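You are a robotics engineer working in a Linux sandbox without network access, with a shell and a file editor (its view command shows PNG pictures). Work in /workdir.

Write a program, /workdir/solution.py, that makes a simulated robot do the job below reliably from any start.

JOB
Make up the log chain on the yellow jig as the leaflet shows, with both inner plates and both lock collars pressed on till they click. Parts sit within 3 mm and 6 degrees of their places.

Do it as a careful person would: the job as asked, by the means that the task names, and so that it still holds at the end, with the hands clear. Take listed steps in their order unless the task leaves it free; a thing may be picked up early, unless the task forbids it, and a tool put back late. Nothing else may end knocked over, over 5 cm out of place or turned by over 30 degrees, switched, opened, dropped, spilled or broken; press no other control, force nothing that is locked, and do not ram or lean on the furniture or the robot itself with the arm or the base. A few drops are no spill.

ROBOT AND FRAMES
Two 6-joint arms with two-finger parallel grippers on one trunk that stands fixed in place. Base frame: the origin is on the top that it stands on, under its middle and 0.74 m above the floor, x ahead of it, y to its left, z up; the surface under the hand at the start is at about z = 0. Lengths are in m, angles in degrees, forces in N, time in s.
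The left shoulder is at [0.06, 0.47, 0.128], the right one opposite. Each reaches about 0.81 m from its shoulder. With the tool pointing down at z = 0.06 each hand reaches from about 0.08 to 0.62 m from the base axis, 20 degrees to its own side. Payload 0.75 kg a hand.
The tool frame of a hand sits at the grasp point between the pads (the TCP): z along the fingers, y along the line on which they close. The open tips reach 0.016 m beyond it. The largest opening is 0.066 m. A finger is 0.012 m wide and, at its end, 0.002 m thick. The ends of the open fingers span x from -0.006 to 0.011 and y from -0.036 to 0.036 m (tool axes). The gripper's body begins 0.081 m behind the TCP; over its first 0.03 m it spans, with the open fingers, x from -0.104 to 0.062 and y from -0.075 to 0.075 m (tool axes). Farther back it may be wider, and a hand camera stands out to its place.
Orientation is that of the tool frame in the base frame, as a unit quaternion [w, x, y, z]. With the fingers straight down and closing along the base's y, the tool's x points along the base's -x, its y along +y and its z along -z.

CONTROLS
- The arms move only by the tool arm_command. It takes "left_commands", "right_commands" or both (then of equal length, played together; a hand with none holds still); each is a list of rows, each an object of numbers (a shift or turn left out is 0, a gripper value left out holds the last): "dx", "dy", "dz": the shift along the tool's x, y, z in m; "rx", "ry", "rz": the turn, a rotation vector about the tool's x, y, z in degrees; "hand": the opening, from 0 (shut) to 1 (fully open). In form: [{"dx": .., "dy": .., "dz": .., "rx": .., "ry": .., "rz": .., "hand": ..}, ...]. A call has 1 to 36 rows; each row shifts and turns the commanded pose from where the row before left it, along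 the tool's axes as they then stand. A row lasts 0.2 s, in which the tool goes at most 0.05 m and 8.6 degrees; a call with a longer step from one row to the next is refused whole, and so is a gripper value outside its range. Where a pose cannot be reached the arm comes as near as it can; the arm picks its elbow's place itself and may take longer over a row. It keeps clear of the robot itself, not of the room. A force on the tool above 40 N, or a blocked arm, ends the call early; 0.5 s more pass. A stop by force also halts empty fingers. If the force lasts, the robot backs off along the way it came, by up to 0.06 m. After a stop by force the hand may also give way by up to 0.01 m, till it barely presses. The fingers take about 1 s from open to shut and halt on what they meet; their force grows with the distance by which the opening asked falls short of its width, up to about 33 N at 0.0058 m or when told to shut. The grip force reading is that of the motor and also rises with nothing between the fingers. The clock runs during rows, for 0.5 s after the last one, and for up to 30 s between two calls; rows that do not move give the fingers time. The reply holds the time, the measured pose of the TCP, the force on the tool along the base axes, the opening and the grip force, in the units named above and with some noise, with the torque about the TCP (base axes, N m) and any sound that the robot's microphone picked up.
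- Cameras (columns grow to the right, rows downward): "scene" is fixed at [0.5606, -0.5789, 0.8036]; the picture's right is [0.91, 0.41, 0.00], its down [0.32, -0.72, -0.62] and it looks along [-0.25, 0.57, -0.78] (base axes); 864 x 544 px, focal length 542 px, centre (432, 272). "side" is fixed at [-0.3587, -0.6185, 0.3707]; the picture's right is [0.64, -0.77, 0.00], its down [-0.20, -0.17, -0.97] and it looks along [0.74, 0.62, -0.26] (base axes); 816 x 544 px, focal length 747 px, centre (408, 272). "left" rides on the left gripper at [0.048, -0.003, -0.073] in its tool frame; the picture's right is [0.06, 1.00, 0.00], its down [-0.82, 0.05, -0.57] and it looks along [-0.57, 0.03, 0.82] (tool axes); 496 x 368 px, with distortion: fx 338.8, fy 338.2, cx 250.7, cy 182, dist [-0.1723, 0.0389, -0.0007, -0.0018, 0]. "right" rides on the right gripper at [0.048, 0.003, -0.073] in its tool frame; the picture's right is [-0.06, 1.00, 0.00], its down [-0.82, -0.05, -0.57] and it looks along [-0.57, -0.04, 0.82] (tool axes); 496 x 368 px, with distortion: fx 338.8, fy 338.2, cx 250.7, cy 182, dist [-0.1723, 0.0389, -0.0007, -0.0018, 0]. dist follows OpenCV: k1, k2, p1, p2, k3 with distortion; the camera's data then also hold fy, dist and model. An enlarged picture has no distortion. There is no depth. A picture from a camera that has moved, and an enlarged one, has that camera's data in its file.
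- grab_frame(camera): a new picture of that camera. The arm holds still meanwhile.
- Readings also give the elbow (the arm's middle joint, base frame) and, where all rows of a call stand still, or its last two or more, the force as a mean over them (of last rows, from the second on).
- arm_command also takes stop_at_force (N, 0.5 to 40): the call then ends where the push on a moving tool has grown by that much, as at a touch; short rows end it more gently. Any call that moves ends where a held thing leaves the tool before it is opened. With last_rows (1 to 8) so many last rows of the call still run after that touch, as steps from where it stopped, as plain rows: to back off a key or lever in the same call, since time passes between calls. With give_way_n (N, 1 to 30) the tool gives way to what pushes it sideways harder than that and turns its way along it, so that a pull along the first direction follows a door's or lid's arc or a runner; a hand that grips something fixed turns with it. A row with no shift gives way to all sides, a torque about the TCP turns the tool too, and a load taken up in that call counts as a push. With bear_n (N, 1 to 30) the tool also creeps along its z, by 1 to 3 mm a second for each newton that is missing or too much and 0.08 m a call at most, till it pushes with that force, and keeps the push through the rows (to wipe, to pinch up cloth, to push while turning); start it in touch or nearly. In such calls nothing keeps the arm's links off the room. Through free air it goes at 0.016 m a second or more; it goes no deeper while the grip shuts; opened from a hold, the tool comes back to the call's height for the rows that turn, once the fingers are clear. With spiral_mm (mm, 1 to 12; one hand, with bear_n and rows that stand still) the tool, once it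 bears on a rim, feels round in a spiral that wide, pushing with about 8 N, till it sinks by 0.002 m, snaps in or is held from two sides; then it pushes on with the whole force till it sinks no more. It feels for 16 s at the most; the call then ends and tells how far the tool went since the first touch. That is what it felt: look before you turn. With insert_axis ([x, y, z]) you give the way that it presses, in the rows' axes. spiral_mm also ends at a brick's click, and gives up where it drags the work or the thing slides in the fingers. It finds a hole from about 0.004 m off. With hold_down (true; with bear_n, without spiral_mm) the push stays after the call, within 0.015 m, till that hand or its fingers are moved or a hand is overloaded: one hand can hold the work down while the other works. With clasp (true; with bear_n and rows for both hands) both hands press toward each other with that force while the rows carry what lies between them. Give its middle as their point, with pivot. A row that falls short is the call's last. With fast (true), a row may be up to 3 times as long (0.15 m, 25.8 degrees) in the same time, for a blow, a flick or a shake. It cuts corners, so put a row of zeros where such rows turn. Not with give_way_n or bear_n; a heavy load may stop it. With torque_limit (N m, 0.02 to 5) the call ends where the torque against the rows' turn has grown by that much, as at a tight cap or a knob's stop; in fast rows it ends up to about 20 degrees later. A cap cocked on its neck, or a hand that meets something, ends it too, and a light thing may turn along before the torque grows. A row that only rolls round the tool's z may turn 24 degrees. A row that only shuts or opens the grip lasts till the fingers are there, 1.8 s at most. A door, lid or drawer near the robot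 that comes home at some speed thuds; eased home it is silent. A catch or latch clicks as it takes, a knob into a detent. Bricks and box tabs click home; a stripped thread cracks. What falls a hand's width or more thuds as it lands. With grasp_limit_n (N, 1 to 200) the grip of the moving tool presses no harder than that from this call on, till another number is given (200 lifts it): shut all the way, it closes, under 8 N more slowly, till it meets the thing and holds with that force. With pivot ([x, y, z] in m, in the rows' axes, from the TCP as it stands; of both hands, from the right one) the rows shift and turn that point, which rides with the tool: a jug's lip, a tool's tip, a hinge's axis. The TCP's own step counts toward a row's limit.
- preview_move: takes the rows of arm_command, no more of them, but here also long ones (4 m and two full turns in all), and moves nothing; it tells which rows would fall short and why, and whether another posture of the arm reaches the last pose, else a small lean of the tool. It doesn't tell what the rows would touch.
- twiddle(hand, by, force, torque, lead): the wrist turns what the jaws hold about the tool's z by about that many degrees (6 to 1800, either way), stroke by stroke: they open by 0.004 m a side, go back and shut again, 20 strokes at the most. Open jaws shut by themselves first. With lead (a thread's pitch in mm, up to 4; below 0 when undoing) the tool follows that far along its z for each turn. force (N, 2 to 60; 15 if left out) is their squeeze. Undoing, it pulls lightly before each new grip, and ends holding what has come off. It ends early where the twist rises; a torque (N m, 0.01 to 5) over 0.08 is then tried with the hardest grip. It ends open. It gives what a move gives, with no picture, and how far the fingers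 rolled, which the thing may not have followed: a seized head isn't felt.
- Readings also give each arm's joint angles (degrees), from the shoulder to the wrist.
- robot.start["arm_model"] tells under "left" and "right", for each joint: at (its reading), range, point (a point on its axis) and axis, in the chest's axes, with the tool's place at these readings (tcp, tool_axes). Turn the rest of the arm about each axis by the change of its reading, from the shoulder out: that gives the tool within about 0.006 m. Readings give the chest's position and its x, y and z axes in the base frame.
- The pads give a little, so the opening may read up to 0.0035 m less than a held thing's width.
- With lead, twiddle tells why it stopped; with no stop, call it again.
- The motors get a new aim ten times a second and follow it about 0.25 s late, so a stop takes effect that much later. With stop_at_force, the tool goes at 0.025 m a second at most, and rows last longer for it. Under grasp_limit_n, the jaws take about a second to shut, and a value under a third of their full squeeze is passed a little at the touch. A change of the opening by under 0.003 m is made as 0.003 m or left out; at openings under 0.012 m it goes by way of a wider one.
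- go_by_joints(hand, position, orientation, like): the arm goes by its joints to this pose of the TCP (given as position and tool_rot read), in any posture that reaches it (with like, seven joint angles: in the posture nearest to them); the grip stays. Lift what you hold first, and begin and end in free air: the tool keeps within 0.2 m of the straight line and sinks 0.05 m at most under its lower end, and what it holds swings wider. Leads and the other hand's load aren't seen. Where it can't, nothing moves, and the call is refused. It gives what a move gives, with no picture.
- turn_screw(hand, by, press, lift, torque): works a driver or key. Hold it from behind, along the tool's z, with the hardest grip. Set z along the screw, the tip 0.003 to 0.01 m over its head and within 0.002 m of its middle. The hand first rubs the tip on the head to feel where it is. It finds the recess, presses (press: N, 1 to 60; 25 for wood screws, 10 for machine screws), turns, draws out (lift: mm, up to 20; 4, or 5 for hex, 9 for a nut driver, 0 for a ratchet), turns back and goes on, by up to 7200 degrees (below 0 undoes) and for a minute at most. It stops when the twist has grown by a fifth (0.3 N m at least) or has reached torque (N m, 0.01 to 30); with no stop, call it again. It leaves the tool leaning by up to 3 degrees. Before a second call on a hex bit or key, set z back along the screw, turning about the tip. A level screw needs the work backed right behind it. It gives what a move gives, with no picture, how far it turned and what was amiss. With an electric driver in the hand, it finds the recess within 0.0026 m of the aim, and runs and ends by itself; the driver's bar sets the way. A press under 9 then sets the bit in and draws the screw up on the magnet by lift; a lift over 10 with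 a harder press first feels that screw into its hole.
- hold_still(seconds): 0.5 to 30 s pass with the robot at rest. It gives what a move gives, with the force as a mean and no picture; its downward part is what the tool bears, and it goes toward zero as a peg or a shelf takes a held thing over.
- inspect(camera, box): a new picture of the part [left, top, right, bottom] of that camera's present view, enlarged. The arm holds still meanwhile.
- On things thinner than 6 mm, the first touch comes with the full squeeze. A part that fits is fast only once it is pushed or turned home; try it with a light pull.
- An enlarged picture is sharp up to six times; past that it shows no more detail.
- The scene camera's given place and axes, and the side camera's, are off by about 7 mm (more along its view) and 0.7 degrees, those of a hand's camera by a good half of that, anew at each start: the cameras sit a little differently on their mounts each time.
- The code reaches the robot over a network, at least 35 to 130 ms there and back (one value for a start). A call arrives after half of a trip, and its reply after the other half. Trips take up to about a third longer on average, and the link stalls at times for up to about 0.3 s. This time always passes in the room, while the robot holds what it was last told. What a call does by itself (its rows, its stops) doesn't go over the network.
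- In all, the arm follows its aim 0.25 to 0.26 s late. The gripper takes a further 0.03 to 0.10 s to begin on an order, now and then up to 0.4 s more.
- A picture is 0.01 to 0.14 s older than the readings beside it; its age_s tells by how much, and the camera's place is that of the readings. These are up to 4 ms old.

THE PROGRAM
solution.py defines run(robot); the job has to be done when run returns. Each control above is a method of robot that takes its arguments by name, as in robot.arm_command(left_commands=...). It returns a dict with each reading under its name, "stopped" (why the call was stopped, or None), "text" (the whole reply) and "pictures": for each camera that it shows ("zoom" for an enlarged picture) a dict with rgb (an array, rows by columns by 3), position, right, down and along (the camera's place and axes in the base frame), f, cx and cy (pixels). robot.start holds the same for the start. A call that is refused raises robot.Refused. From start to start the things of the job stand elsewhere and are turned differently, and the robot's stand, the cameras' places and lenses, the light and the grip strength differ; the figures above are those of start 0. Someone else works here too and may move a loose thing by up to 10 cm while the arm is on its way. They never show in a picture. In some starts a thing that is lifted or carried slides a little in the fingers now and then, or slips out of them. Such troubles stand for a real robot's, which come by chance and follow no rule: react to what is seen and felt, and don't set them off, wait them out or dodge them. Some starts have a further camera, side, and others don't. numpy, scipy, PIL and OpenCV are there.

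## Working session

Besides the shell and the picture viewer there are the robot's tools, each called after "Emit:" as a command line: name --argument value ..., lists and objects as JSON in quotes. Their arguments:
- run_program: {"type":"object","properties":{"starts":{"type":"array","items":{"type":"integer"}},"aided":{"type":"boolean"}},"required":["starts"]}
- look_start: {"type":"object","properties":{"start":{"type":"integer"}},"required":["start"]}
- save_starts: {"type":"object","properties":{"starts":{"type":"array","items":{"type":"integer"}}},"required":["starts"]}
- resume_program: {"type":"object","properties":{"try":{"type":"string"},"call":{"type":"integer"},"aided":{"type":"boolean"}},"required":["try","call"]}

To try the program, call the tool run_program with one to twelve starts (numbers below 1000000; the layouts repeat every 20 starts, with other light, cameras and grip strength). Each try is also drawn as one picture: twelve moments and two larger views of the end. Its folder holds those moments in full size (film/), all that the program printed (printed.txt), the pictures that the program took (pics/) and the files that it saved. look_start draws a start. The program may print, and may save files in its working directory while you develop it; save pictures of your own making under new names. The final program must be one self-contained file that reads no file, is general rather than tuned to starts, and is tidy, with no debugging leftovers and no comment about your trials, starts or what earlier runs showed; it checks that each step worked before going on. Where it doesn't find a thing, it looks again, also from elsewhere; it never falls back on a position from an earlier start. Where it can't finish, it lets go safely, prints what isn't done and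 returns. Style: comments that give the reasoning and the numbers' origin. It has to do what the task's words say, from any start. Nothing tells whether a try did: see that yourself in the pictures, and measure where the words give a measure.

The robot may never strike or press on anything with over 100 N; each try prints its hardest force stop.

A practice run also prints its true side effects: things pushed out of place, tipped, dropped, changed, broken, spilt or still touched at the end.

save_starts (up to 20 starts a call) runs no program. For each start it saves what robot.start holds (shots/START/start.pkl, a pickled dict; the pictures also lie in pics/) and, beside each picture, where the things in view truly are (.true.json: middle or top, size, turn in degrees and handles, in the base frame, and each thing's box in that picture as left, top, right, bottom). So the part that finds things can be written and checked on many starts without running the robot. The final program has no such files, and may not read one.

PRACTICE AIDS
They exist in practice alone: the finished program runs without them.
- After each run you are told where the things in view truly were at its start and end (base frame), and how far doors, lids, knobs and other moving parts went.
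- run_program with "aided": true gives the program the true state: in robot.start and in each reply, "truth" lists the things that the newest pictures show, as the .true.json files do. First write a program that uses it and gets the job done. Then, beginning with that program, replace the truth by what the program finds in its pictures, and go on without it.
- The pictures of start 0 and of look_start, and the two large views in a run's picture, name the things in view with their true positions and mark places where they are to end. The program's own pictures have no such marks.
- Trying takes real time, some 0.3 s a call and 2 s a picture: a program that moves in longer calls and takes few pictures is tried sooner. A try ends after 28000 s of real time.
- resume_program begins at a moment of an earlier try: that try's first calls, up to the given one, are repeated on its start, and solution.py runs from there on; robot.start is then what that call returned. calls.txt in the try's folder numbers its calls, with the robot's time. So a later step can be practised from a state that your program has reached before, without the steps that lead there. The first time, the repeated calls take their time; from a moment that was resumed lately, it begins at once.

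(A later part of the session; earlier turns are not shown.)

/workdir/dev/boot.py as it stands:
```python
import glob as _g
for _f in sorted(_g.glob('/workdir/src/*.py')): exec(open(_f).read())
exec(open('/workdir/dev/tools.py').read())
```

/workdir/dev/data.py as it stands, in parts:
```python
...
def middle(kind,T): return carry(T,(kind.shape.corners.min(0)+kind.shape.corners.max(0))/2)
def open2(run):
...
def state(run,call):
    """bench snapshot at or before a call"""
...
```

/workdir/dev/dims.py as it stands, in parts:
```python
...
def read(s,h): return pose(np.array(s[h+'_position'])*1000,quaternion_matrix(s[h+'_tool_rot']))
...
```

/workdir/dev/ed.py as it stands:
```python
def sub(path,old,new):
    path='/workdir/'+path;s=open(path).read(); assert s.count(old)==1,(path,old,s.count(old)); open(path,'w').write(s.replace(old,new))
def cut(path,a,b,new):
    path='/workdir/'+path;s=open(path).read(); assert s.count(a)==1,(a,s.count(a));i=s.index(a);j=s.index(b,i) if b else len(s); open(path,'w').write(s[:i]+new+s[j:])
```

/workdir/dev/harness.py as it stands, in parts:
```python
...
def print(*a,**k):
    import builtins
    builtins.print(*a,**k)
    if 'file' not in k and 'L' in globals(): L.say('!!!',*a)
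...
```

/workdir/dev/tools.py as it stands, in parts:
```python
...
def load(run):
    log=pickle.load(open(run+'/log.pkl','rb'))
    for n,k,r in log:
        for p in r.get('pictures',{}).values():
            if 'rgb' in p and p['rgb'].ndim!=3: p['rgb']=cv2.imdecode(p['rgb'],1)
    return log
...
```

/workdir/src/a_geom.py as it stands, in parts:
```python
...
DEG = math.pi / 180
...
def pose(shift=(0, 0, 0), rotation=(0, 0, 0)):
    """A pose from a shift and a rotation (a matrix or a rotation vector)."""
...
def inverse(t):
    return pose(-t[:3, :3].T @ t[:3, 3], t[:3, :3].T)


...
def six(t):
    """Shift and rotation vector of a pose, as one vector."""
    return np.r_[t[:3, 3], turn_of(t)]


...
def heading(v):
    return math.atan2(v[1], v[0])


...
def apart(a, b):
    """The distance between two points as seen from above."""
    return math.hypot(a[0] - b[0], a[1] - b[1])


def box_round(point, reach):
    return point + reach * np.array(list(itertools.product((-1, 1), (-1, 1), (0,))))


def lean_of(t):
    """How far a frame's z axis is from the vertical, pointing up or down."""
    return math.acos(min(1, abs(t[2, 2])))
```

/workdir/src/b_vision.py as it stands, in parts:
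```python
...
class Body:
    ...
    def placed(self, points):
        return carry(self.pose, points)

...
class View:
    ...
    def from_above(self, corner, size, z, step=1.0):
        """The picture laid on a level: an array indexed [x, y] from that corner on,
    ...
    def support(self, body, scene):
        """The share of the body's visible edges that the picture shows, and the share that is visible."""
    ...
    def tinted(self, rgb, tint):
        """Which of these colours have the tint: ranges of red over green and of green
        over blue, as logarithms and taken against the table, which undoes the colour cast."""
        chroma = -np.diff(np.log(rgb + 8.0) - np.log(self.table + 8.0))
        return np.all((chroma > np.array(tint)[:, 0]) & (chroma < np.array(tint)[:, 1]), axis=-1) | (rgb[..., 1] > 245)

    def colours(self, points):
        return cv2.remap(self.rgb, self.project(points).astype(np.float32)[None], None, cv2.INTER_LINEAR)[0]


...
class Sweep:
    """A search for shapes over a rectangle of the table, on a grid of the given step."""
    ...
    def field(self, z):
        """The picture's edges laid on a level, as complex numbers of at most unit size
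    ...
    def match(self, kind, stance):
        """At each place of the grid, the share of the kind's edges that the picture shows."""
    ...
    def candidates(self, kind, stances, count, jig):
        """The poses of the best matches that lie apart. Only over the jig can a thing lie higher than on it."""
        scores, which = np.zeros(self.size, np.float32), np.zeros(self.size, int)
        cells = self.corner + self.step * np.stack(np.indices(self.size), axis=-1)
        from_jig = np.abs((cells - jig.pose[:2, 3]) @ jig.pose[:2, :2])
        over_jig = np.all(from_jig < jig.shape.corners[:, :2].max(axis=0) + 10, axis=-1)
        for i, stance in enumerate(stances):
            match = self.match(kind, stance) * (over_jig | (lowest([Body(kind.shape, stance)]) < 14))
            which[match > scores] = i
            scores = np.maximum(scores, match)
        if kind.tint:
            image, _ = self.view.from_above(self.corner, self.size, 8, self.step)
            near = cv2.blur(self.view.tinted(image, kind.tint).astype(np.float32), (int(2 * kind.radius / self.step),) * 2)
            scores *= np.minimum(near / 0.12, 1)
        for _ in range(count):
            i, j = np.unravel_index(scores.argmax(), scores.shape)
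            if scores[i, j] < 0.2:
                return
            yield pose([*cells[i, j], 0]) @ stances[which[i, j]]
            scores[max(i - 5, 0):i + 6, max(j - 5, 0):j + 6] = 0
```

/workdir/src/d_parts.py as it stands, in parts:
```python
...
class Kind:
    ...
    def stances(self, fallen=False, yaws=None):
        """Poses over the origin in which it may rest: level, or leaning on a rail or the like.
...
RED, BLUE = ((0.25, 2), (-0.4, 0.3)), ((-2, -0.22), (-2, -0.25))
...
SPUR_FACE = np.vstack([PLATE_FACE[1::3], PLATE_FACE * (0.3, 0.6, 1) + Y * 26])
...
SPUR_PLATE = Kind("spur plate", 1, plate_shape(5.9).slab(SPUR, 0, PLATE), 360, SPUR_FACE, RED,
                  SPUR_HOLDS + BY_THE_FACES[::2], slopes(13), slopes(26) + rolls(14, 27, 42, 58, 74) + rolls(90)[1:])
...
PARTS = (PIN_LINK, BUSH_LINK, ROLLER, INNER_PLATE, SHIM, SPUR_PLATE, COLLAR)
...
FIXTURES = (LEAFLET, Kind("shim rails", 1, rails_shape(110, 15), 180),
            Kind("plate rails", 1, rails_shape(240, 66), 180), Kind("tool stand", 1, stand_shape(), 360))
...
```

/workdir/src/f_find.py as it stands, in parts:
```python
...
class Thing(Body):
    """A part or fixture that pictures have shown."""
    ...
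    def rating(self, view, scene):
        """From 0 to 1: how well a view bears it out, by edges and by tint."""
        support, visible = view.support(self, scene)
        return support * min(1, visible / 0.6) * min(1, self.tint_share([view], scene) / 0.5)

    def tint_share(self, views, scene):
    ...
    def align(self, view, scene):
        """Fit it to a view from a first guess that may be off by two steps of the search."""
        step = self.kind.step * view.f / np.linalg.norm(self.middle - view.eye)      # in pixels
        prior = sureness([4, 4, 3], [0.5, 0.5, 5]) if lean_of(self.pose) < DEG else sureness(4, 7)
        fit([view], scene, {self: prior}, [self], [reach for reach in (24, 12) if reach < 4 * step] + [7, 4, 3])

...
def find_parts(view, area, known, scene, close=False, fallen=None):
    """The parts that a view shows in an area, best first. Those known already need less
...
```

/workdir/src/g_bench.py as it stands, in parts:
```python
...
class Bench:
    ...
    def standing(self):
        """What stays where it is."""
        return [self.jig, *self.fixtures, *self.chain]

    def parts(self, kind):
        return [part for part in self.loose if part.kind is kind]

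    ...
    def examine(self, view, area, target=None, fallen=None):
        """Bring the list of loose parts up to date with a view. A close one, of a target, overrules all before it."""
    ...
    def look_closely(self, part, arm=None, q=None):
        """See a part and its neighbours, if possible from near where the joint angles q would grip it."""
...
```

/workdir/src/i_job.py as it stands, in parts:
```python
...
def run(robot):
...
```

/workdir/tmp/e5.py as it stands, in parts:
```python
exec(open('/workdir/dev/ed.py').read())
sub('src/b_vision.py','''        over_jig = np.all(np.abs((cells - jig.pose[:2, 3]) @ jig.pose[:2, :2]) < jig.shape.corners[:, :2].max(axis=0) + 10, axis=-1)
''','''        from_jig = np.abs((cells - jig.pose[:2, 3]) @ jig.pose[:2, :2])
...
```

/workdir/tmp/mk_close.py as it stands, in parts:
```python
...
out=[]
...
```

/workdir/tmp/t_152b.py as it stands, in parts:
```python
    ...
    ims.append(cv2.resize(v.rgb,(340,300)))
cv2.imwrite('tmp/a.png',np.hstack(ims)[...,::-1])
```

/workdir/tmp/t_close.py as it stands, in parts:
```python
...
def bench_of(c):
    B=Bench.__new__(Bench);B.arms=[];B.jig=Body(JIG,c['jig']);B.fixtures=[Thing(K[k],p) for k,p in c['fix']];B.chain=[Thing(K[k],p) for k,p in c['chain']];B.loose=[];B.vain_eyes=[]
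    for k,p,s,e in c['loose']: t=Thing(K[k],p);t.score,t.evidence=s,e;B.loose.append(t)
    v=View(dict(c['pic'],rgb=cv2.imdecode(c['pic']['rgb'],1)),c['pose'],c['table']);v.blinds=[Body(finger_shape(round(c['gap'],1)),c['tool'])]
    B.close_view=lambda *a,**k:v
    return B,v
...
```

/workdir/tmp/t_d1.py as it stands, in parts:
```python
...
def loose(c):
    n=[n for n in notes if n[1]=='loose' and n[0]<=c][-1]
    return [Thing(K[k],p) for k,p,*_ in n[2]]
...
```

```bash
cd /workdir; cat tmp/mk_close.py; cat > tmp/t_spur.py <<'EOF'
# all examine() views of runs: rate the spur plate's logged pose and its half turn, with old and new faces
import sys,time
exec(open('/workdir/dev/boot.py').read());exec(open('dev/data.py').read())
def one(run):
    log,notes,V,jig=open2(run);out=[]
    for n in notes:
        if n[1]=='loose' and n[0] in V:
            v=V[n[0]]
            for p in n[2]:
                if p[0]=='spur plate' and p[2]>1 and v.table is not None:
                    t=Thing(SPUR_PLATE,p[1]);s,vis=v.support(t,[])
                    if vis<0.5 or v.side=='scene' or s<0.4: continue
                    f=Thing(SPUR_PLATE,p[1]@pose(rotation=Z*math.pi))
                    out.append((run[5:],n[0],round(s,2),round(vis,2),round(t.tint_share([v],[]),2),round(v.support(f,[])[0],2),round(f.tint_share([v],[]),2)))
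        if n[1]=='chain' and n[0] in V:
            v=V[n[0]]
            for k,P in n[3]:
                if k=='spur plate':
                    t=Thing(SPUR_PLATE,P);v.pose=n[2];s,vis=v.support(t,[]);f=Thing(SPUR_PLATE,P@pose(rotation=Z*math.pi))
                    out.append((run[5:]+'c',n[0],round(s,2),round(vis,2),round(t.tint_share([v],[]),2),round(v.support(f,[])[0],2),round(f.tint_share([v],[]),2)))
    return out
if __name__=='__main__':
    import multiprocessing as mp
    R=sum(mp.Pool(2).map(one,sorted(glob.glob('runs/02[4-9]_start*')),1),[])
    for tag in (0,1):
        A=np.array([r[2:] for r in R if r[0].endswith('c')==tag],float);print(len(A),np.percentile(A,[0,5,50,95,100],axis=0).round(2))
    for r in R:
        if r[4]<0.7 or r[6]>0.4: print(r[:2],np.array(r[2:]))
EOF
OPENBLAS_NUM_THREADS=1 timeout 550 python3 tmp/t_spur.py
```

```text
# collect all close looks of the aided runs into a test set
exec(open('/workdir/dev/boot.py').read());exec(open('dev/data.py').read())
out=[]
for run in sys.argv[2:]:
    log,notes,V,jig=open2(run);tr=open(run+'/trace.txt').read().split('\n')
    if not any(r.get('truth') for _,_,r in log): continue
    tj=true_jig(sum((r.get('truth') or [] for _,_,r in log[:90]),[]));toB=jig.pose@inverse(tj)
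    for c in [int(l.split()[0]) for l in tr if '  close [' in l]:
        B=state(run,c-1);v=V[c];prev=[n for n in notes if n[1]=='loose' and n[0]<c][-1]
        sn=max(k for k in (int(f.split('_')[-1][:-4]) for f in glob.glob(run+'/state_*.pkl')) if k<c)
        loose=[(k,p,s,e) for k,p,s,e in prev[2]] if prev[0]>sn else [(p.kind.name,p.pose,p.score,p.evidence) for p in B.loose]
        K={k.name:k for k in PARTS}
        if not loose: continue
        i=int(np.argmin([np.linalg.norm(v.project(carry(p,K[k].centre))-v.size/2) for k,p,s,e in loose]))
        T=[(NAME[t['name']].name,carry(toB,np.array(t['centre'])*1000),t['tilt'],t['yaw']) for t in log[c][2].get('truth',[]) if t['name'] in NAME]
        pic=dict(log[c][2]['pictures']['zoom']);pic['rgb']=cv2.imencode('.png',pic['rgb'])[1]
        gap=[n[5] for n in notes if n[0]==c and n[1]=='look'][0]
        out.append(dict(run=run[5:],call=c,pic=pic,pose=v.pose,table=v.table,tool=v.blinds[0].pose,gap=gap,jig=jig.pose,fix=[(f.kind.name,f.pose) for f in B.fixtures],chain=[(p.kind.name,p.pose) for p in B.chain],loose=loose,target=i,truth=T))
    print(run,len(out),flush=True)
pickle.dump(out,open(sys.argv[1],'wb'))multiprocessing.pool.RemoteTraceback: 
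"""
Traceback (most recent call last):
  File "/workdir/tmp/t_spur.py", line 20, in one
    out.append((run[5:]+'c',n[0],round(s,2),round(vis,2),round(t.tint_share([v],[]),2),round(v.support(f,[])[0],2),round(f.tint_share([v],[]),2)))
                                                               ~~~~~~~~~~~~^^^^^^^^
  File "<string>", line 36, in tint_share
  File "<string>", line 340, in tinted
TypeError: unsupported operand type(s) for +: 'NoneType' and 'float'
"""

The above exception was the direct cause of the following exception:

Traceback (most recent call last):
  File "/workdir/tmp/t_spur.py", line 24, in <module>
    R=sum(mp.Pool(2).map(one,sorted(glob.glob('runs/02[4-9]_start*')),1),[])
          ~~~~~~~~~~~~~~^^^^^^^^^^^^^^^^^^^^^^^^^^^^^^^^^^^^^^^^^^^^^^^^
TypeError: unsupported operand type(s) for +: 'NoneType' and 'float'
```

```bash
cd /workdir; sed -i "s/runs\/02\[4-9\]_start/runs\/02[46789]_start/" tmp/t_spur.py; OPENBLAS_NUM_THREADS=1 timeout 570 python3 tmp/t_spur.py
```

```text
166 [[0.4  0.5  0.25 0.37 0.05]
 [0.45 0.54 1.   0.43 0.12]
 [0.7  1.   1.   0.58 0.25]
 [0.83 1.   1.   0.67 0.5 ]
 [0.86 1.   1.   0.71 1.  ]]
472 [[0.28 0.29 0.09 0.2  0.  ]
 [0.4  0.43 0.77 0.28 0.  ]
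 [0.52 0.54 0.96 0.38 0.21]
 [0.62 1.   1.   0.47 1.  ]
 [0.71 1.   1.   0.56 1.  ]]
('024_start100c', 807) [0.59 0.51 1.   0.46 1.  ]
('024_start100c', 809) [0.58 0.52 1.   0.46 1.  ]
('024_start101c', 671) [0.52 0.64 0.57 0.46 0.  ]
('024_start101c', 675) [0.54 0.64 0.57 0.48 0.  ]
('024_start102c', 664) [0.57 0.53 1.   0.41 0.86]
('024_start102c', 666) [0.55 0.52 1.   0.42 0.86]
('024_start103c', 672) [0.47 0.52 0.67 0.43 0.  ]
('024_start103c', 691) [0.49 0.57 1.   0.29 0.83]
('024_start104', 379) [0.74 0.5  1.   0.62 1.  ]
('024_start105c', 658) [0.54 0.53 1.   0.42 1.  ]
('024_start105c', 662) [0.54 0.52 0.96 0.44 0.86]
('024_start105c', 677) [0.47 0.56 1.   0.29 1.  ]
('024_start106c', 760) [0.52 0.35 0.5  0.52 0.67]
('024_start106c', 766) [0.5  0.37 0.65 0.49 0.67]
('024_start107c', 534) [0.51 0.52 1.   0.35 1.  ]
('024_start108c', 621) [0.56 0.44 0.76 0.48 0.62]
('024_start108c', 635) [0.49 0.5  1.   0.35 1.  ]
('024_start108c', 656) [0.54 0.51 1.   0.43 1.  ]
('024_start108c', 661) [0.53 0.51 1.   0.42 1.  ]
('024_start109c', 557) [0.57 0.51 1.   0.46 1.  ]
('024_start109c', 559) [0.56 0.52 1.   0.45 1.  ]
('024_start111', 620) [0.44 1.   1.   0.52 0.5 ]
('024_start111', 685) [0.4  1.   0.96 0.42 0.46]
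('024_start111', 784) [0.42 1.   1.   0.47 0.5 ]
('024_start111', 951) [0.44 1.   1.   0.5  0.5 ]
('024_start111', 1121) [0.43 1.   1.   0.53 0.5 ]
('026_start105c', 659) [0.51 0.52 1.   0.36 0.86]
('026_start105c', 663) [0.47 0.52 1.   0.36 0.75]
('026_start105c', 676) [0.5  0.55 1.   0.33 1.  ]
('026_start111c', 751) [0.44 0.46 1.   0.32 1.  ]
('026_start111c', 753) [0.41 0.46 1.   0.27 0.8 ]
('026_start111c', 787) [0.53 0.48 0.91 0.44 0.5 ]
('026_start114c', 539) [0.52 0.54 1.   0.38 0.83]
('026_start114c', 542) [0.49 0.6  1.   0.26 0.56]
('026_start114c', 555) [0.53 0.54 1.   0.35 1.  ]
('026_start114c', 581) [0.46 0.39 0.67 0.35 0.08]
('026_start115c', 672) [0.59 0.55 1.   0.46 0.86]
('026_start115c', 677) [0.54 0.56 1.   0.36 1.  ]
('026_start116c', 609) [0.51 0.51 1.   0.41 1.  ]
('026_start116c', 613) [0.4  0.47 0.92 0.34 0.5 ]
('026_start117c', 693) [0.44 0.48 1.   0.34 0.5 ]
('026_start117c', 695) [0.34 0.48 1.   0.25 0.44]
('026_start117c', 727) [0.57 0.52 1.   0.45 1.  ]
('026_start117c', 729) [0.56 0.52 1.   0.44 1.  ]
('026_start117c', 731) [0.52 0.52 1.   0.44 0.83]
('026_start120c', 562) [0.52 0.49 1.   0.39 1.  ]
('026_start120c', 566) [0.57 0.51 1.   0.45 1.  ]
('026_start121c', 640) [0.44 0.69 0.09 0.39 0.04]
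('026_start121c', 644) [0.46 0.64 0.22 0.39 0.  ]
('027_start122c', 598) [0.57 0.52 1.   0.45 0.86]
('027_start122c', 603) [0.58 0.52 1.   0.45 0.86]
('027_start123', 417) [0.72 0.62 1.   0.69 0.83]
('027_start123c', 660) [0.58 0.58 1.   0.36 0.83]
('027_start125c', 605) [0.51 0.5  0.96 0.38 0.75]
('027_start126', 527) [0.59 0.96 0.25 0.67 1.  ]
('027_start127c', 591) [0.56 0.62 1.   0.34 0.46]
('027_start127c', 613) [0.57 0.49 1.   0.44 1.  ]
('027_start127c', 616) [0.53 0.5  1.   0.39 1.  ]
('027_start128c', 554) [0.49 0.53 0.69 0.36 0.  ]
('027_start128c', 581) [0.52 0.55 0.96 0.4  0.45]
('027_start129c', 630) [0.5  0.48 1.   0.4  1.  ]
('027_start129c', 634) [0.52 0.49 1.   0.4  1.  ]
('027_start130c', 638) [0.4  0.54 0.67 0.26 0.12]
('027_start131c', 595) [0.52 0.49 1.   0.42 0.56]
('027_start131c', 600) [0.49 0.47 1.   0.41 0.56]
('027_start131c', 635) [0.56 0.51 1.   0.44 1.  ]
('027_start131c', 637) [0.59 0.52 1.   0.48 0.83]
('027_start132c', 568) [0.42 0.48 1.   0.27 1.  ]
('027_start132c', 571) [0.45 0.48 1.   0.31 1.  ]
('028_start133c', 636) [0.57 0.6  0.67 0.47 0.  ]
('028_start133c', 679) [0.57 0.48 1.   0.49 0.5 ]
('028_start134c', 622) [0.56 0.61 1.   0.38 0.56]
('028_start134c', 625) [0.51 0.61 1.   0.28 0.5 ]
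('028_start134c', 640) [0.54 0.6  1.   0.36 0.62]
('028_start134c', 667) [0.47 0.31 0.67 0.51 0.21]
('028_start135c', 564) [0.46 0.5  1.   0.32 0.44]
('028_start135c', 566) [0.4  0.48 1.   0.28 0.5 ]
('028_start136c', 566) [0.47 0.52 0.96 0.35 0.8 ]
('028_start136c', 570) [0.47 0.52 1.   0.36 1.  ]
('028_start137c', 642) [0.51 0.49 1.   0.38 1.  ]
('028_start137c', 645) [0.5  0.48 1.   0.37 1.  ]
('028_start137c', 678) [0.65 0.49 1.   0.54 1.  ]
('028_start137c', 681) [0.62 0.52 1.   0.53 1.  ]
('028_start140c', 535) [0.5  0.5  1.   0.36 1.  ]
('028_start140c', 540) [0.47 0.5  1.   0.34 1.  ]
('028_start141c', 533) [0.45 0.68 0.23 0.42 0.  ]
('028_start141c', 537) [0.46 0.67 0.64 0.4  0.  ]
('028_start142c', 642) [0.57 0.53 1.   0.45 1.  ]
('028_start142c', 645) [0.56 0.52 1.   0.45 0.86]
('028_start143c', 506) [0.55 0.61 0.61 0.42 0.  ]
('028_start143c', 522) [0.52 0.5  1.   0.36 1.  ]
('029_start145c', 517) [0.47 0.52 0.96 0.35 0.86]
('029_start145c', 519) [0.47 0.52 0.92 0.34 0.75]
('029_start145c', 533) [0.48 0.57 1.   0.27 0.83]
('029_start146', 312) [0.57 1.   0.25 0.66 1.  ]
('029_start146', 440) [0.59 1.   0.25 0.67 1.  ]
('029_start146', 455) [0.56 1.   0.25 0.66 1.  ]
('029_start147c', 683) [0.43 0.44 0.96 0.36 0.75]
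('029_start147c', 702) [0.54 0.57 1.   0.36 0.83]
('029_start147c', 734) [0.57 0.5  1.   0.45 1.  ]
('029_start147c', 738) [0.58 0.49 1.   0.47 1.  ]
('029_start148c', 460) [0.52 0.41 0.79 0.44 0.57]
('029_start148c', 489) [0.57 0.52 1.   0.45 1.  ]
('029_start148c', 494) [0.57 0.53 1.   0.45 1.  ]
('029_start148c', 496) [0.56 0.53 1.   0.43 0.83]
('029_start149c', 747) [0.53 0.57 0.96 0.36 0.6 ]
('029_start149c', 752) [0.46 0.59 1.   0.31 0.8 ]
('029_start149c', 798) [0.53 0.49 1.   0.42 1.  ]
('029_start149c', 803) [0.47 0.52 1.   0.34 1.  ]
('029_start151c', 547) [0.45 0.49 1.   0.31 0.44]
('029_start151c', 549) [0.43 0.46 1.   0.32 0.57]
('029_start151c', 588) [0.58 0.47 1.   0.46 1.  ]
('029_start151c', 591) [0.58 0.5  1.   0.48 1.  ]
('029_start153', 407) [0.7  0.54 1.   0.65 1.  ]
('029_start153', 543) [0.41 0.66 1.   0.44 1.  ]
('029_start154c', 553) [0.58 0.51 1.   0.45 1.  ]
('029_start154c', 557) [0.44 0.56 1.   0.23 0.71]
('029_start154c', 559) [0.47 0.52 1.   0.33 0.83]
('029_start154c', 570) [0.53 0.51 1.   0.41 1.  ]
('029_start155c', 609) [0.56 0.59 1.   0.41 0.5 ]
('029_start155c', 612) [0.51 0.54 1.   0.38 0.62]
('029_start156c', 619) [0.46 0.52 1.   0.35 1.  ]
('029_start156c', 623) [0.46 0.51 0.96 0.37 0.83]
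```

```bash
cd /workdir; cat > tmp/t_spur2.py <<'EOF'
import sys,time
exec(open('/workdir/dev/boot.py').read());exec(open('dev/data.py').read())
K={k.name:k for k in PARTS+FIXTURES}
def one(run):
    log,notes,V,jig=open2(run);out=[];tr=open(run+'/trace.txt').read().split('\n');step=None
    for l in tr:
        if '=== advance' in l: step=l.split('advance ')[1]
        if not step or not step.startswith('spur'): continue
        if '  verify ' in l:
            c=int(l.split()[0]);v=V[c];v.pose=[n for n in notes if n[1]=='chain' and n[0]==c][-1][2]
            P=[P for n in notes if n[1]=='chain' and n[0]>c for k,P in n[3] if k=='spur plate']
            if P:
                t=Thing(SPUR_PLATE,P[0]);f=Thing(SPUR_PLATE,P[0]@pose(rotation=Z*math.pi));sc=state(run,c).standing()
                out.append(f'{run[5:]} {c} verify old {l.split()[3]} now {t.rating(v,sc):.2f} tint {t.tint_share([v],sc):.2f} flipped {f.rating(v,sc):.2f}')
        if '  close [' in l:
            c=int(l.split()[0]);B=state(run,c-1);v=V[c];prev=[n for n in notes if n[1]=='loose' and n[0]<c][-1]
            B.loose=[]
            for k,p,s,e in prev[2]: t=Thing(K[k],p);t.score,t.evidence=s,e;B.loose.append(t)
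            if not B.parts(SPUR_PLATE): continue
            part=B.parts(SPUR_PLATE)[0];B.close_view=lambda *a,**k:v
            old=[p for n in notes if n[1]=='loose' and n[0]==c for p in n[2] if p[0]=='spur plate']
            try: B.look_closely(part,1,1);ok=True
            except Setback: ok=False
            d=six(inverse(old[0][1])@part.pose) if old else np.zeros(6)
            out.append(f'{run[5:]} {c} close {ok} old {old and round(old[0][2]-1,2)} now {part.score-1:.2f} d {d[:3].round(1)} {(d[3:]/DEG).round()}')
    return out
if __name__=='__main__':
    import multiprocessing as mp
    R=sum(mp.Pool(2).map(one,sorted(glob.glob('runs/02[46789]_start*')),1),[])
    print('\n'.join(sorted(R,key=lambda r:r.split()[2])))
EOF
OPENBLAS_NUM_THREADS=1 timeout 570 python3 tmp/t_spur2.py > tmp/spur2.txt; grep verify tmp/spur2.txt | awk '{print $5,$7,$9,$11}' | sort -k2 | awk 'NR<6'; grep verify tmp/spur2.txt | sort -k11 | tail -4;  grep close tmp/spur2.txt | sort -k8 | head -12; grep close tmp/spur2.txt | grep -v '\[ *-\?0\. *-\?0\. *-\?0\. *\]$'; wc -l tmp/spur2.txt
```

```text
0 tmp/spur2.txtmultiprocessing.pool.RemoteTraceback: 
"""
Traceback (most recent call last):
  File "/workdir/tmp/t_spur2.py", line 22, in one
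    try: B.look_closely(part,1,1);ok=True
         ~~~~~~~~~~~~~~^^^^^^^^^^
  File "<string>", line 232, in look_closely
AttributeError: 'Bench' object has no attribute 'vain_eyes'
"""

The above exception was the direct cause of the following exception:

Traceback (most recent call last):
  File "/workdir/tmp/t_spur2.py", line 29, in <module>
    R=sum(mp.Pool(2).map(one,sorted(glob.glob('runs/02[46789]_start*')),1),[])
          ~~~~~~~~~~~~~~^^^^^^^^^^^^^^^^^^^^^^^^^^^^^^^^^^^^^^^^^^^^^^^^^^
AttributeError: 'Bench' object has no attribute 'vain_eyes'
```

```bash
cd /workdir; sed -i 's/            B.loose=\[\]$/            B.loose=[];B.vain_eyes=[]/' tmp/t_spur2.py
OPENBLAS_NUM_THREADS=1 timeout 570 python3 tmp/t_spur2.py > tmp/spur2.txt; grep verify tmp/spur2.txt | sort -k7 | awk 'NR<6'; grep verify tmp/spur2.txt | sort -k11 | tail -4;  grep close tmp/spur2.txt | sort -k8 | head -12; echo; grep close tmp/spur2.txt | grep -v '\[ *-\?[01]\. *-\?[01]\. *-\?[01]\. *\]$'; wc -l tmp/spur2.txt
```

```text
029_start150 510 verify old 0.66 now 0.50 tint 1.00 flipped 0.19
027_start130 572 verify old 0.67 now 0.53 tint 1.00 flipped 0.21
026_start120 509 verify old 0.78 now 0.54 tint 1.00 flipped 0.21
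027_start124 524 verify old 0.71 now 0.58 tint 1.00 flipped 0.22
026_start114 524 verify old 0.71 now 0.59 tint 1.00 flipped 0.21
026_start117 679 verify old 0.74 now 0.73 tint 1.00 flipped 0.30
027_start133 686 verify old 0.79 now 0.77 tint 1.00 flipped 0.30
028_start142 595 verify old 0.75 now 0.72 tint 1.00 flipped 0.30
027_start131 582 verify old 0.83 now 0.82 tint 1.00 flipped 0.31
026_start105 618 close False old 0.83 now -0.01 d [  5.5 249.1  12. ] [-0.  0. 24.]
024_start105 609 close False old 0.83 now -0.01 d [  6.5 248.1  12. ] [-0.  0. 24.]
026_start121 557 close False old 0.73 now -0.01 d [ 24.6 229.7  12. ] [ 0.  0. 25.]
028_start141 456 close False old 0.79 now -0.01 d [ 26.8 237.8  12. ] [ 0.  0. 24.]
024_start101 586 close False old 0.81 now -0.01 d [ 27.3 225.1  12. ] [ 0.  0. 24.]
029_start145 478 close False old 0.82 now -0.01 d [ 29.  250.   13.1] [ 0.  0. 21.]
027_start125 504 close False old 0.83 now -0.01 d [ 30.7 251.2  12. ] [-0.  0. 21.]
027_start132 526 close False old 0.83 now -0.01 d [ 34.9 211.   12. ] [-0.  0. 23.]
029_start152 764 close False old 0.78 now -0.01 d [ 42.7 218.6  12. ] [ 0.  0. 24.]
026_start112 659 close False old 0.83 now -0.01 d [ 49.2 212.6  12. ] [ 0.  0. 23.]
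029_start146 469 close False old 0.71 now -0.01 d [-0.9  8.2  0. ] [  -0.   -0. -180.]
027_start133 659 close False old 0.83 now -0.01 d [-228.9 -125.    12. ] [ -0.   0. 173.]

024_start101 586 close False old 0.81 now -0.01 d [ 27.3 225.1  12. ] [ 0.  0. 24.]
024_start105 609 close False old 0.83 now -0.01 d [  6.5 248.1  12. ] [-0.  0. 24.]
026_start105 618 close False old 0.83 now -0.01 d [  5.5 249.1  12. ] [-0.  0. 24.]
026_start112 659 close False old 0.83 now -0.01 d [ 49.2 212.6  12. ] [ 0.  0. 23.]
026_start121 557 close False old 0.73 now -0.01 d [ 24.6 229.7  12. ] [ 0.  0. 25.]
027_start125 504 close False old 0.83 now -0.01 d [ 30.7 251.2  12. ] [-0.  0. 21.]
027_start132 526 close False old 0.83 now -0.01 d [ 34.9 211.   12. ] [-0.  0. 23.]
027_start133 659 close False old 0.83 now -0.01 d [-228.9 -125.    12. ] [ -0.   0. 173.]
028_start141 456 close False old 0.79 now -0.01 d [ 26.8 237.8  12. ] [ 0.  0. 24.]
029_start145 478 close False old 0.82 now -0.01 d [ 29.  250.   13.1] [ 0.  0. 21.]
029_start146 440 close True old 0.58 now 0.70 d [-0.7  0.3 -1.5] [  1.  -0. 180.]
029_start146 455 close True old 0.54 now 0.65 d [-0. -0.  0.] [   0.   -0. -180.]
029_start146 469 close False old 0.71 now -0.01 d [-0.9  8.2  0. ] [  -0.   -0. -180.]
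029_start152 764 close False old 0.78 now -0.01 d [ 42.7 218.6  12. ] [ 0.  0. 24.]
133 tmp/spur2.txt
```

```bash
cd /workdir; grep -n -A14 "^455 " runs/029_start146/trace.txt | cut -c1-200 | head -40; cat > tmp/t_146b.py <<'EOF'
exec(open('/workdir/dev/boot.py').read());exec(open('dev/data.py').read())
K={k.name:k for k in PARTS+FIXTURES}
run='runs/029_start146';c=469
log,notes,V,jig=open2(run)
B=state(run,c-1);v=V[c];prev=[n for n in notes if n[1]=='loose' and n[0]<c][-1]
B.loose=[];B.vain_eyes=[]
for k,p,s,e in prev[2]: t=Thing(K[k],p);t.score,t.evidence=s,e;B.loose.append(t)
print(prev[0],[(p.kind.name,p.middle.round(),p.score,p.evidence) for p in B.loose],[a.held for a in B.arms])
part=B.parts(SPUR_PLATE)[0]
for p in find_parts(v,box_round(part.middle, part.kind.radius + 40)[[0, 3], :2],[part],B.standing(),True): print(p.kind.name,p.middle,p.score,heading(p.pose[:3,0])/DEG)
print(v.support(part,B.standing()+B.loose))
EOF
OPENBLAS_NUM_THREADS=1 python3 tmp/t_146b.py
```

```text
308:455 753s  close [('spur p', 0.54, 367.5, -216.1, 14.0, 0), ('lock c', 0.89, 466.2, -295.7, 6.0, 0)]
309:455 753s grip 1.04 right [ 368. -216.   14.] lean 10 partlean 0 gap 65.60 tips 9.00 q [ 46.  34.  89.  -7.  64. -42.] cpu 0.02
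310-458 760s  settle 1.10
311-459 760s  last look [ 0.31 -0.63  0.96]
312-463 765s  lower short 2.29 miss 4.64 F [ 0.2 -0.9  8.6]
313-464 766s  gap 0 -> 21.90 32.70
314-465 768s  gap 65.60 -> 65.90 0.20
315-465 768s !!! spur plate: the fingers closed to 22 mm
316-466 770s === advance spur plate 1
317-466 770s grip 3.01 right [ 368. -217.   15.] lean 10 partlean 0 gap 65.60 tips 9.96 q [ 45.  33.  90.  -8.  64. 137.] cpu 0.04
318-469 776s  close [('spur p', 0.71, 359.3, -216.7, 14.0, 0)]
319-469 776s grip 0.88 right [ 359. -217.   14.] lean 10 partlean 0 gap 65.60 tips 9.00 q [ 37.  28.  98.  10.  48. -61.] cpu 0.02
320-472 787s  settle 0.51
321-473 787s  last look [ 0.24 -0.56  0.63]
322-474 789s  lower short 0.19 miss 0.47 F [-0.6  0.3  1.7]
323-475 791s  gap 0 -> 55.10 32.60
455 [('spur plate', array([ 368., -216.,   14.]), 1.539702300711212, 4.886449867703249), ('lock collar', array([385., 146.,   6.]), 1.6408207122005316, 3.7559772451377764), ('lock collar', array([ 466., -296.,    6.]), 1.888055443230318, 3.394526411824123)] [None, None]
(0.013233621109111792, np.float64(1.0))
```

```bash
cd /workdir; cat >> tmp/t_146b.py <<'EOF'
area=box_round(part.middle, part.kind.radius + 40)[[0, 3], :2]
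sw=Sweep(v,area,2.5,65);sc=B.standing()
for fallen in (False,True):
  for at in sw.candidates(SPUR_PLATE,SPUR_PLATE.stances(fallen),5,sc[0]):
    for f in (0,1):
        t=Thing(SPUR_PLATE,at@pose(rotation=Z*math.pi*f));m=t.middle.round();h=heading(t.pose[:3,0])/DEG;t.align(v,sc)
        print(fallen,f,m,round(h),round(lean_of(at)/DEG),'->',t.middle.round(),round(heading(t.pose[:3,0])/DEG),v.support(t,sc),t.tint_share([v],sc))
P=[p for n in notes if n[1]=='loose' and n[0]==c for p in n[2] if p[0]=='spur plate'][0][1]
t=Thing(SPUR_PLATE,P);print(t.middle,heading(P[:3,0])/DEG,v.support(t,sc),t.tint_share([v],sc))
print(v.colours(t.placed(SPUR_FACE)),v.table)
EOF
OPENBLAS_NUM_THREADS=1 python3 tmp/t_146b.py
```

```text
455 [('spur plate', array([ 368., -216.,   14.]), 1.539702300711212, 4.886449867703249), ('lock collar', array([385., 146.,   6.]), 1.6408207122005316, 3.7559772451377764), ('lock collar', array([ 466., -296.,    6.]), 1.888055443230318, 3.394526411824123)] [None, None]
(0.013233621109111792, np.float64(1.0))
[ 359.29 -216.72   14.  ] -91.65232959677597 (0.7059234074978761, np.float64(1.0)) 1.0
[[ 86  50  46]
 [ 79  45  41]
 [ 76  48  43]
 [ 82  48  44]
 [ 84  49  44]
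 [ 89  50  44]
 [ 93  50  47]
 [ 90  50  46]
 [ 96  54  50]
 [103  57  50]
 [ 96  54  48]
 [100  57  52]
 [106  58  53]
 [100  55  49]
 [108  59  54]
 [116  62  55]
 [105  56  51]
 [112  60  54]
 [122  64  57]
 [108  59  52]
 [117  62  55]
 [129  66  58]
 [113  60  52]
 [121  64  56]
 [133  68  58]
 [118  62  54]
 [126  66  58]
 [134  68  59]] [135.81 119.53  85.64]
```

```bash
cd /workdir; cat > tmp/t_146c.py <<'EOF'
exec(open('/workdir/dev/boot.py').read());exec(open('dev/data.py').read())
run='runs/029_start146'
log,notes,V,jig=open2(run)
for c,m in ((469,[368,-216,14]),(469,[368,-217,14]),(469,[369,-217,14]),(455,[368,-216,14]),(440,[368,-216,14])):
    v=V[c];area=box_round(np.array(m,float), SPUR_PLATE.radius + 40)[[0, 3], :2]
    sw=Sweep(v,area,2.5,65);R=[]
    for st in SPUR_PLATE.stances():
        M=sw.match(SPUR_PLATE,st);i,j=np.unravel_index(M.argmax(),M.shape);R.append((round(float(M.max()),3),(sw.corner+2.5*np.array([i,j])).round().tolist(),round(heading(st[:3,0])/DEG),round(st[2,3]),round(lean_of(st)/DEG)))
    print(c,sorted(R)[::-1][:5])
    image,_=v.from_above(sw.corner,sw.size,8,2.5);T=v.tinted(image,RED);print(' tinted',T.sum(),cv2.blur(T.astype(np.float32),(int(2*SPUR_PLATE.radius/2.5),)*2).max())
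F=sw.field(10)
v=V[469];sw=Sweep(v,area,2.5,65);F=sw.field(10);im,seen=v.from_above(sw.corner-sw.margin*2.5,sw.size+2*sw.margin,10,2.5)
cv2.imwrite('tmp/a.png',cv2.resize(np.hstack([im[...,::-1],np.repeat(np.abs(F)[...,None]*255,3,2)]).astype(np.uint8),None,fx=4,fy=4,interpolation=0))
EOF
OPENBLAS_NUM_THREADS=1 python3 tmp/t_146c.py
```

```text
469 [(0.207, [359.0, -217.0], -90, 12, 0), (0.19, [279.0, -147.0], -90, 0, 0), (0.181, [289.0, -147.0], -90, 11, 13), (0.18, [342.0, -215.0], 60, 0, 0), (0.176, [339.0, -232.0], 120, 0, 0)]
 tinted 573 0.37146613
469 [(0.194, [359.0, -218.0], -90, 12, 0), (0.192, [279.0, -146.0], -90, 0, 0), (0.177, [289.0, -148.0], -90, 11, 13), (0.172, [374.0, -281.0], -54, 11, 13), (0.172, [359.0, -218.0], -90, 11, 13)]
 tinted 581 0.37606838
469 [(0.193, [280.0, -138.0], -90, 0, 0), (0.187, [360.0, -218.0], -90, 12, 0), (0.176, [375.0, -281.0], -54, 11, 13), (0.173, [338.0, -281.0], 54, 11, 13), (0.172, [335.0, -281.0], 48, 11, 13)]
 tinted 570 0.36949375
455 [(0.245, [367.0, -215.0], 90, 12, 0), (0.237, [367.0, -215.0], -90, 12, 0), (0.21, [402.0, -172.0], 0, 0, 0), (0.192, [402.0, -182.0], -174, 11, 13), (0.188, [399.0, -180.0], -6, 11, 13)]
 tinted 595 0.38395792
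440 [(0.235, [377.0, -215.0], -90, 12, 0), (0.184, [377.0, -217.0], -90, 11, 13), (0.179, [394.0, -280.0], -54, 11, 13), (0.173, [359.0, -215.0], 60, 0, 0), (0.165, [362.0, -212.0], 60, 11, 13)]
 tinted 576 0.37278107
```

```bash
cd /workdir; cat > tmp/e1.py <<'EOF'
exec(open('/workdir/dev/ed.py').read())
sub('src/b_vision.py','''            if scores[i, j] < 0.2:
''','''            # A part scores 0.3 to 0.6 in good light, a dark one in the hand's shadow just under 0.2.
            if scores[i, j] < 0.15:
''')
EOF
python3 tmp/e1.py; cat > tmp/t_sw.py <<'EOF'
import sys,time
exec(open('/workdir/tmp/t_close.py').read().split("def one")[0])
def one(c):
    B,v=bench_of(c);part=B.loose[c['target']];k=part.kind
    tr=min([(apart(T[1],part.middle),T) for T in c['truth'] if T[0]==k.name],key=lambda x:x[0],default=None)
    if not tr or tr[0]>10 or tr[1][2]>5: return None
    area=box_round(part.middle,k.radius+40)[[0,3],:2];sw=Sweep(v,area,k.step,26*k.step)
    M=np.max([sw.match(k,s) for s in k.stances()],axis=0);i,j=((tr[1][1][:2]-sw.corner)/k.step).round().astype(int)
    return k.name,float(M[i-3:i+4,j-3:j+4].max())
if __name__=='__main__':
    C=pickle.load(open('tmp/close2.pkl','rb'))
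    import multiprocessing as mp
    with mp.Pool(2) as P: R=[r for r in P.map(one,C,4) if r]
    for k in PARTS: a=[s for n,s in R if n==k.name];print(k.name,len(a),np.percentile(a,[0,5,25,50,95]).round(2))
EOF
OPENBLAS_NUM_THREADS=1 python3 tmp/t_sw.py; OPENBLAS_NUM_THREADS=1 timeout 500 python3 tmp/t_close.py tmp/close2.pkl > tmp/close2_b.txt; cat tmp/close2_b.txt | cut -c1-220
```

```text
pin link 29 [0.24 0.33 0.46 0.54 0.68]
bush link 66 [0.24 0.32 0.39 0.45 0.5 ]
roller 112 [0.32 0.41 0.52 0.63 0.77]
inner plate 63 [0.15 0.16 0.26 0.34 0.55]
shim 44 [0.24 0.41 0.58 0.78 0.94]
spur plate 3 [0.12 0.13 0.15 0.17 0.25]
lock collar 45 [0.35 0.46 0.61 0.7  0.84]
019_start20:359 inner plate was [ 336. -276.   -2.] l1 REJECT true (20, array([ 355., -268.,   14.]), 0) [NEW inner plate 0.77 d[-0.3 -0.2  0. ] lean 0/0] [NEW spur plate 0.69 d[ 0.1 -0.3  0. ] lean 0/0] 3.4s
020_start30:343 shim was [383. -80.  12.] l20  [ 0.65 d[ 3.1 -1.3 -5.6] lean 28/21] 2.1s
020_start30:354 shim was [383. -80.  12.] l21  [ 0.66 d[ 3.  -1.4 -5.8] lean 26/21] 2.0s
020_start30:366 shim was [382. -80.  12.] l20  [ 0.65 d[ 2.9 -1.2 -5.6] lean 27/21] 2.1s
020_start30:377 shim was [382. -80.  13.] l21  [ 0.65 d[ 3.  -1.  -5.7] lean 27/21] 2.0s
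020_start30:388 shim was [382. -80.  13.] l21  [ 0.65 d[ 2.9 -1.1 -5.7] lean 27/21] 2.0s
020_start30:399 shim was [383. -80.  13.] l21  [ 0.64 d[ 1.3 -0.8 -2.6] lean 21/21] 2.0s
020_start35:283 inner plate was [537.  78.  35.] l22 REJECT true (342, array([ 343., -204.,   14.]), 0) 2.5s
020_start37:293 inner plate was [ 535. -174.   22.] l27 REJECT true (189, array([ 361., -248.,   14.]), 0) 3.9s
020_start37:299 inner plate was [ 360. -248.   14.] l0 REJECT true (0, array([ 361., -248.,   14.]), 0) 5.0s
020_start37:307 inner plate was [ 361. -248.   14.] l0 REJECT true (0, array([ 361., -248.,   14.]), 0) 5.3s
020_start37:311 inner plate was [ 534. -175.   23.] l27 REJECT true (188, array([ 361., -248.,   14.]), 0) 3.9s
020_start37:390 shim was [322.  92.  13.] l0 REJECT true (2, array([320.,  93.,  13.]), 0) 4.3s
020_start41:197 pin link was [241. 118.  28.] l0 REJECT true (33, array([273., 116.,  36.]), 16) [NEW pin link 0.75 d[ 0.6  0.3 -0.1] lean 16/16] 2.5s
020_start41:243 bush link was [ 90. 107.  18.] l0 REJECT true (56, array([ 98., 163.,  17.]), 0) [NEW bush link 0.66 d[-0.2  0.9  0.5] lean 0/0] 3.4s
456 cpu mean 1.3
```

```bash
cd /workdir; cat > tmp/e1.py <<'EOF'
exec(open('/workdir/dev/ed.py').read())
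sub('src/b_vision.py','''            # A part scores 0.3 to 0.6 in good light, a dark one in the hand's shadow just under 0.2.
            if scores[i, j] < 0.15:
''','''            # Most parts score 0.3 to 0.9, dark plates in the hand's shadow down to 0.15.
            if scores[i, j] < 0.13:
''')
EOF
python3 tmp/e1.py; cat tmp/t_sv.py; (OPENBLAS_NUM_THREADS=1 python3 tmp/t_sv.py spur > tmp/sv_spur.txt 2>&1; echo done) ; tail -30 tmp/sv_spur.txt | cut -c1-250
```

```text
import sys,time,types
exec(open('/workdir/dev/boot.py').read());exec(open('dev/data.py').read())
K={k.name:k for k in PARTS+FIXTURES}
def setup(c):
    B=Bench.__new__(Bench);B.arms=[types.SimpleNamespace(held=None,linkage=types.SimpleNamespace(shoulder=s)) for s in c['sh']]
    B.jig=Body(JIG,c['jig']);B.fixtures=[Thing(K[k],p) for k,p in c['fix']];B.chain=[];B.loose=[];B.area=c['area']
    dec=lambda p:dict(p,rgb=cv2.imdecode(p['rgb'],1))
    VV=[]
    for (i,p,at,t),tile in zip(c['scene'],c['tiles']): VV.append((i,View(dec(p),at,t),tile))
    for i,p,at,t,tool,gap in c['hand']:
        v=View(dec(p),at,t);v.blinds=[Body(finger_shape(round(gap,1)),tool)];VV.append((i,v,v.footprint(B.area)))
    return B,VV
def one(j):
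    c=C[j];B,VV=setup(c);t=time.process_time()
    for i,v,a in VV: B.examine(v,a)
    t=time.process_time()-t
    ok=lambda p:any(k==p.kind.name and apart(T[:3,3],p.pose[:3,3])<16 for k,T in c['truth'])
    miss=[k.name for k in PARTS if B.missing(k)]
    odd=[(p.kind.name,p.middle.round().tolist(),round(float(p.score),2),round(float(p.evidence),2)) for p in B.loose if not ok(p)]
    return c['run'],miss,odd,t,[(p.kind.name,p.pose,float(p.evidence)) for p in B.loose]
C=pickle.load(open('tmp/sv.pkl','rb'))
if __name__=='__main__':
    J=[j for j,c in enumerate(C) if len(sys.argv)<3 or any(a in c['run'] for a in sys.argv[2:])]
    import multiprocessing as mp
    with mp.Pool(2) as P: R=P.map(one,J,1)
    for r in R:
        if r[1] or r[2]: print(*r[:3])
    print('missing',sum(len(r[1]) for r in R),'odd',sum(len(r[2]) for r in R),'weak',sum(p[2]<0.35 for r in R for p in r[4]),'cpu %.1f'%np.mean([r[3] for r in R]))
    pickle.dump(R,open('tmp/sv_%s.pkl'%sys.argv[1],'wb'))
Still running in the background as job /tmp/bash_jobs.1000/c5fe46937f4c (pid 13983).
```

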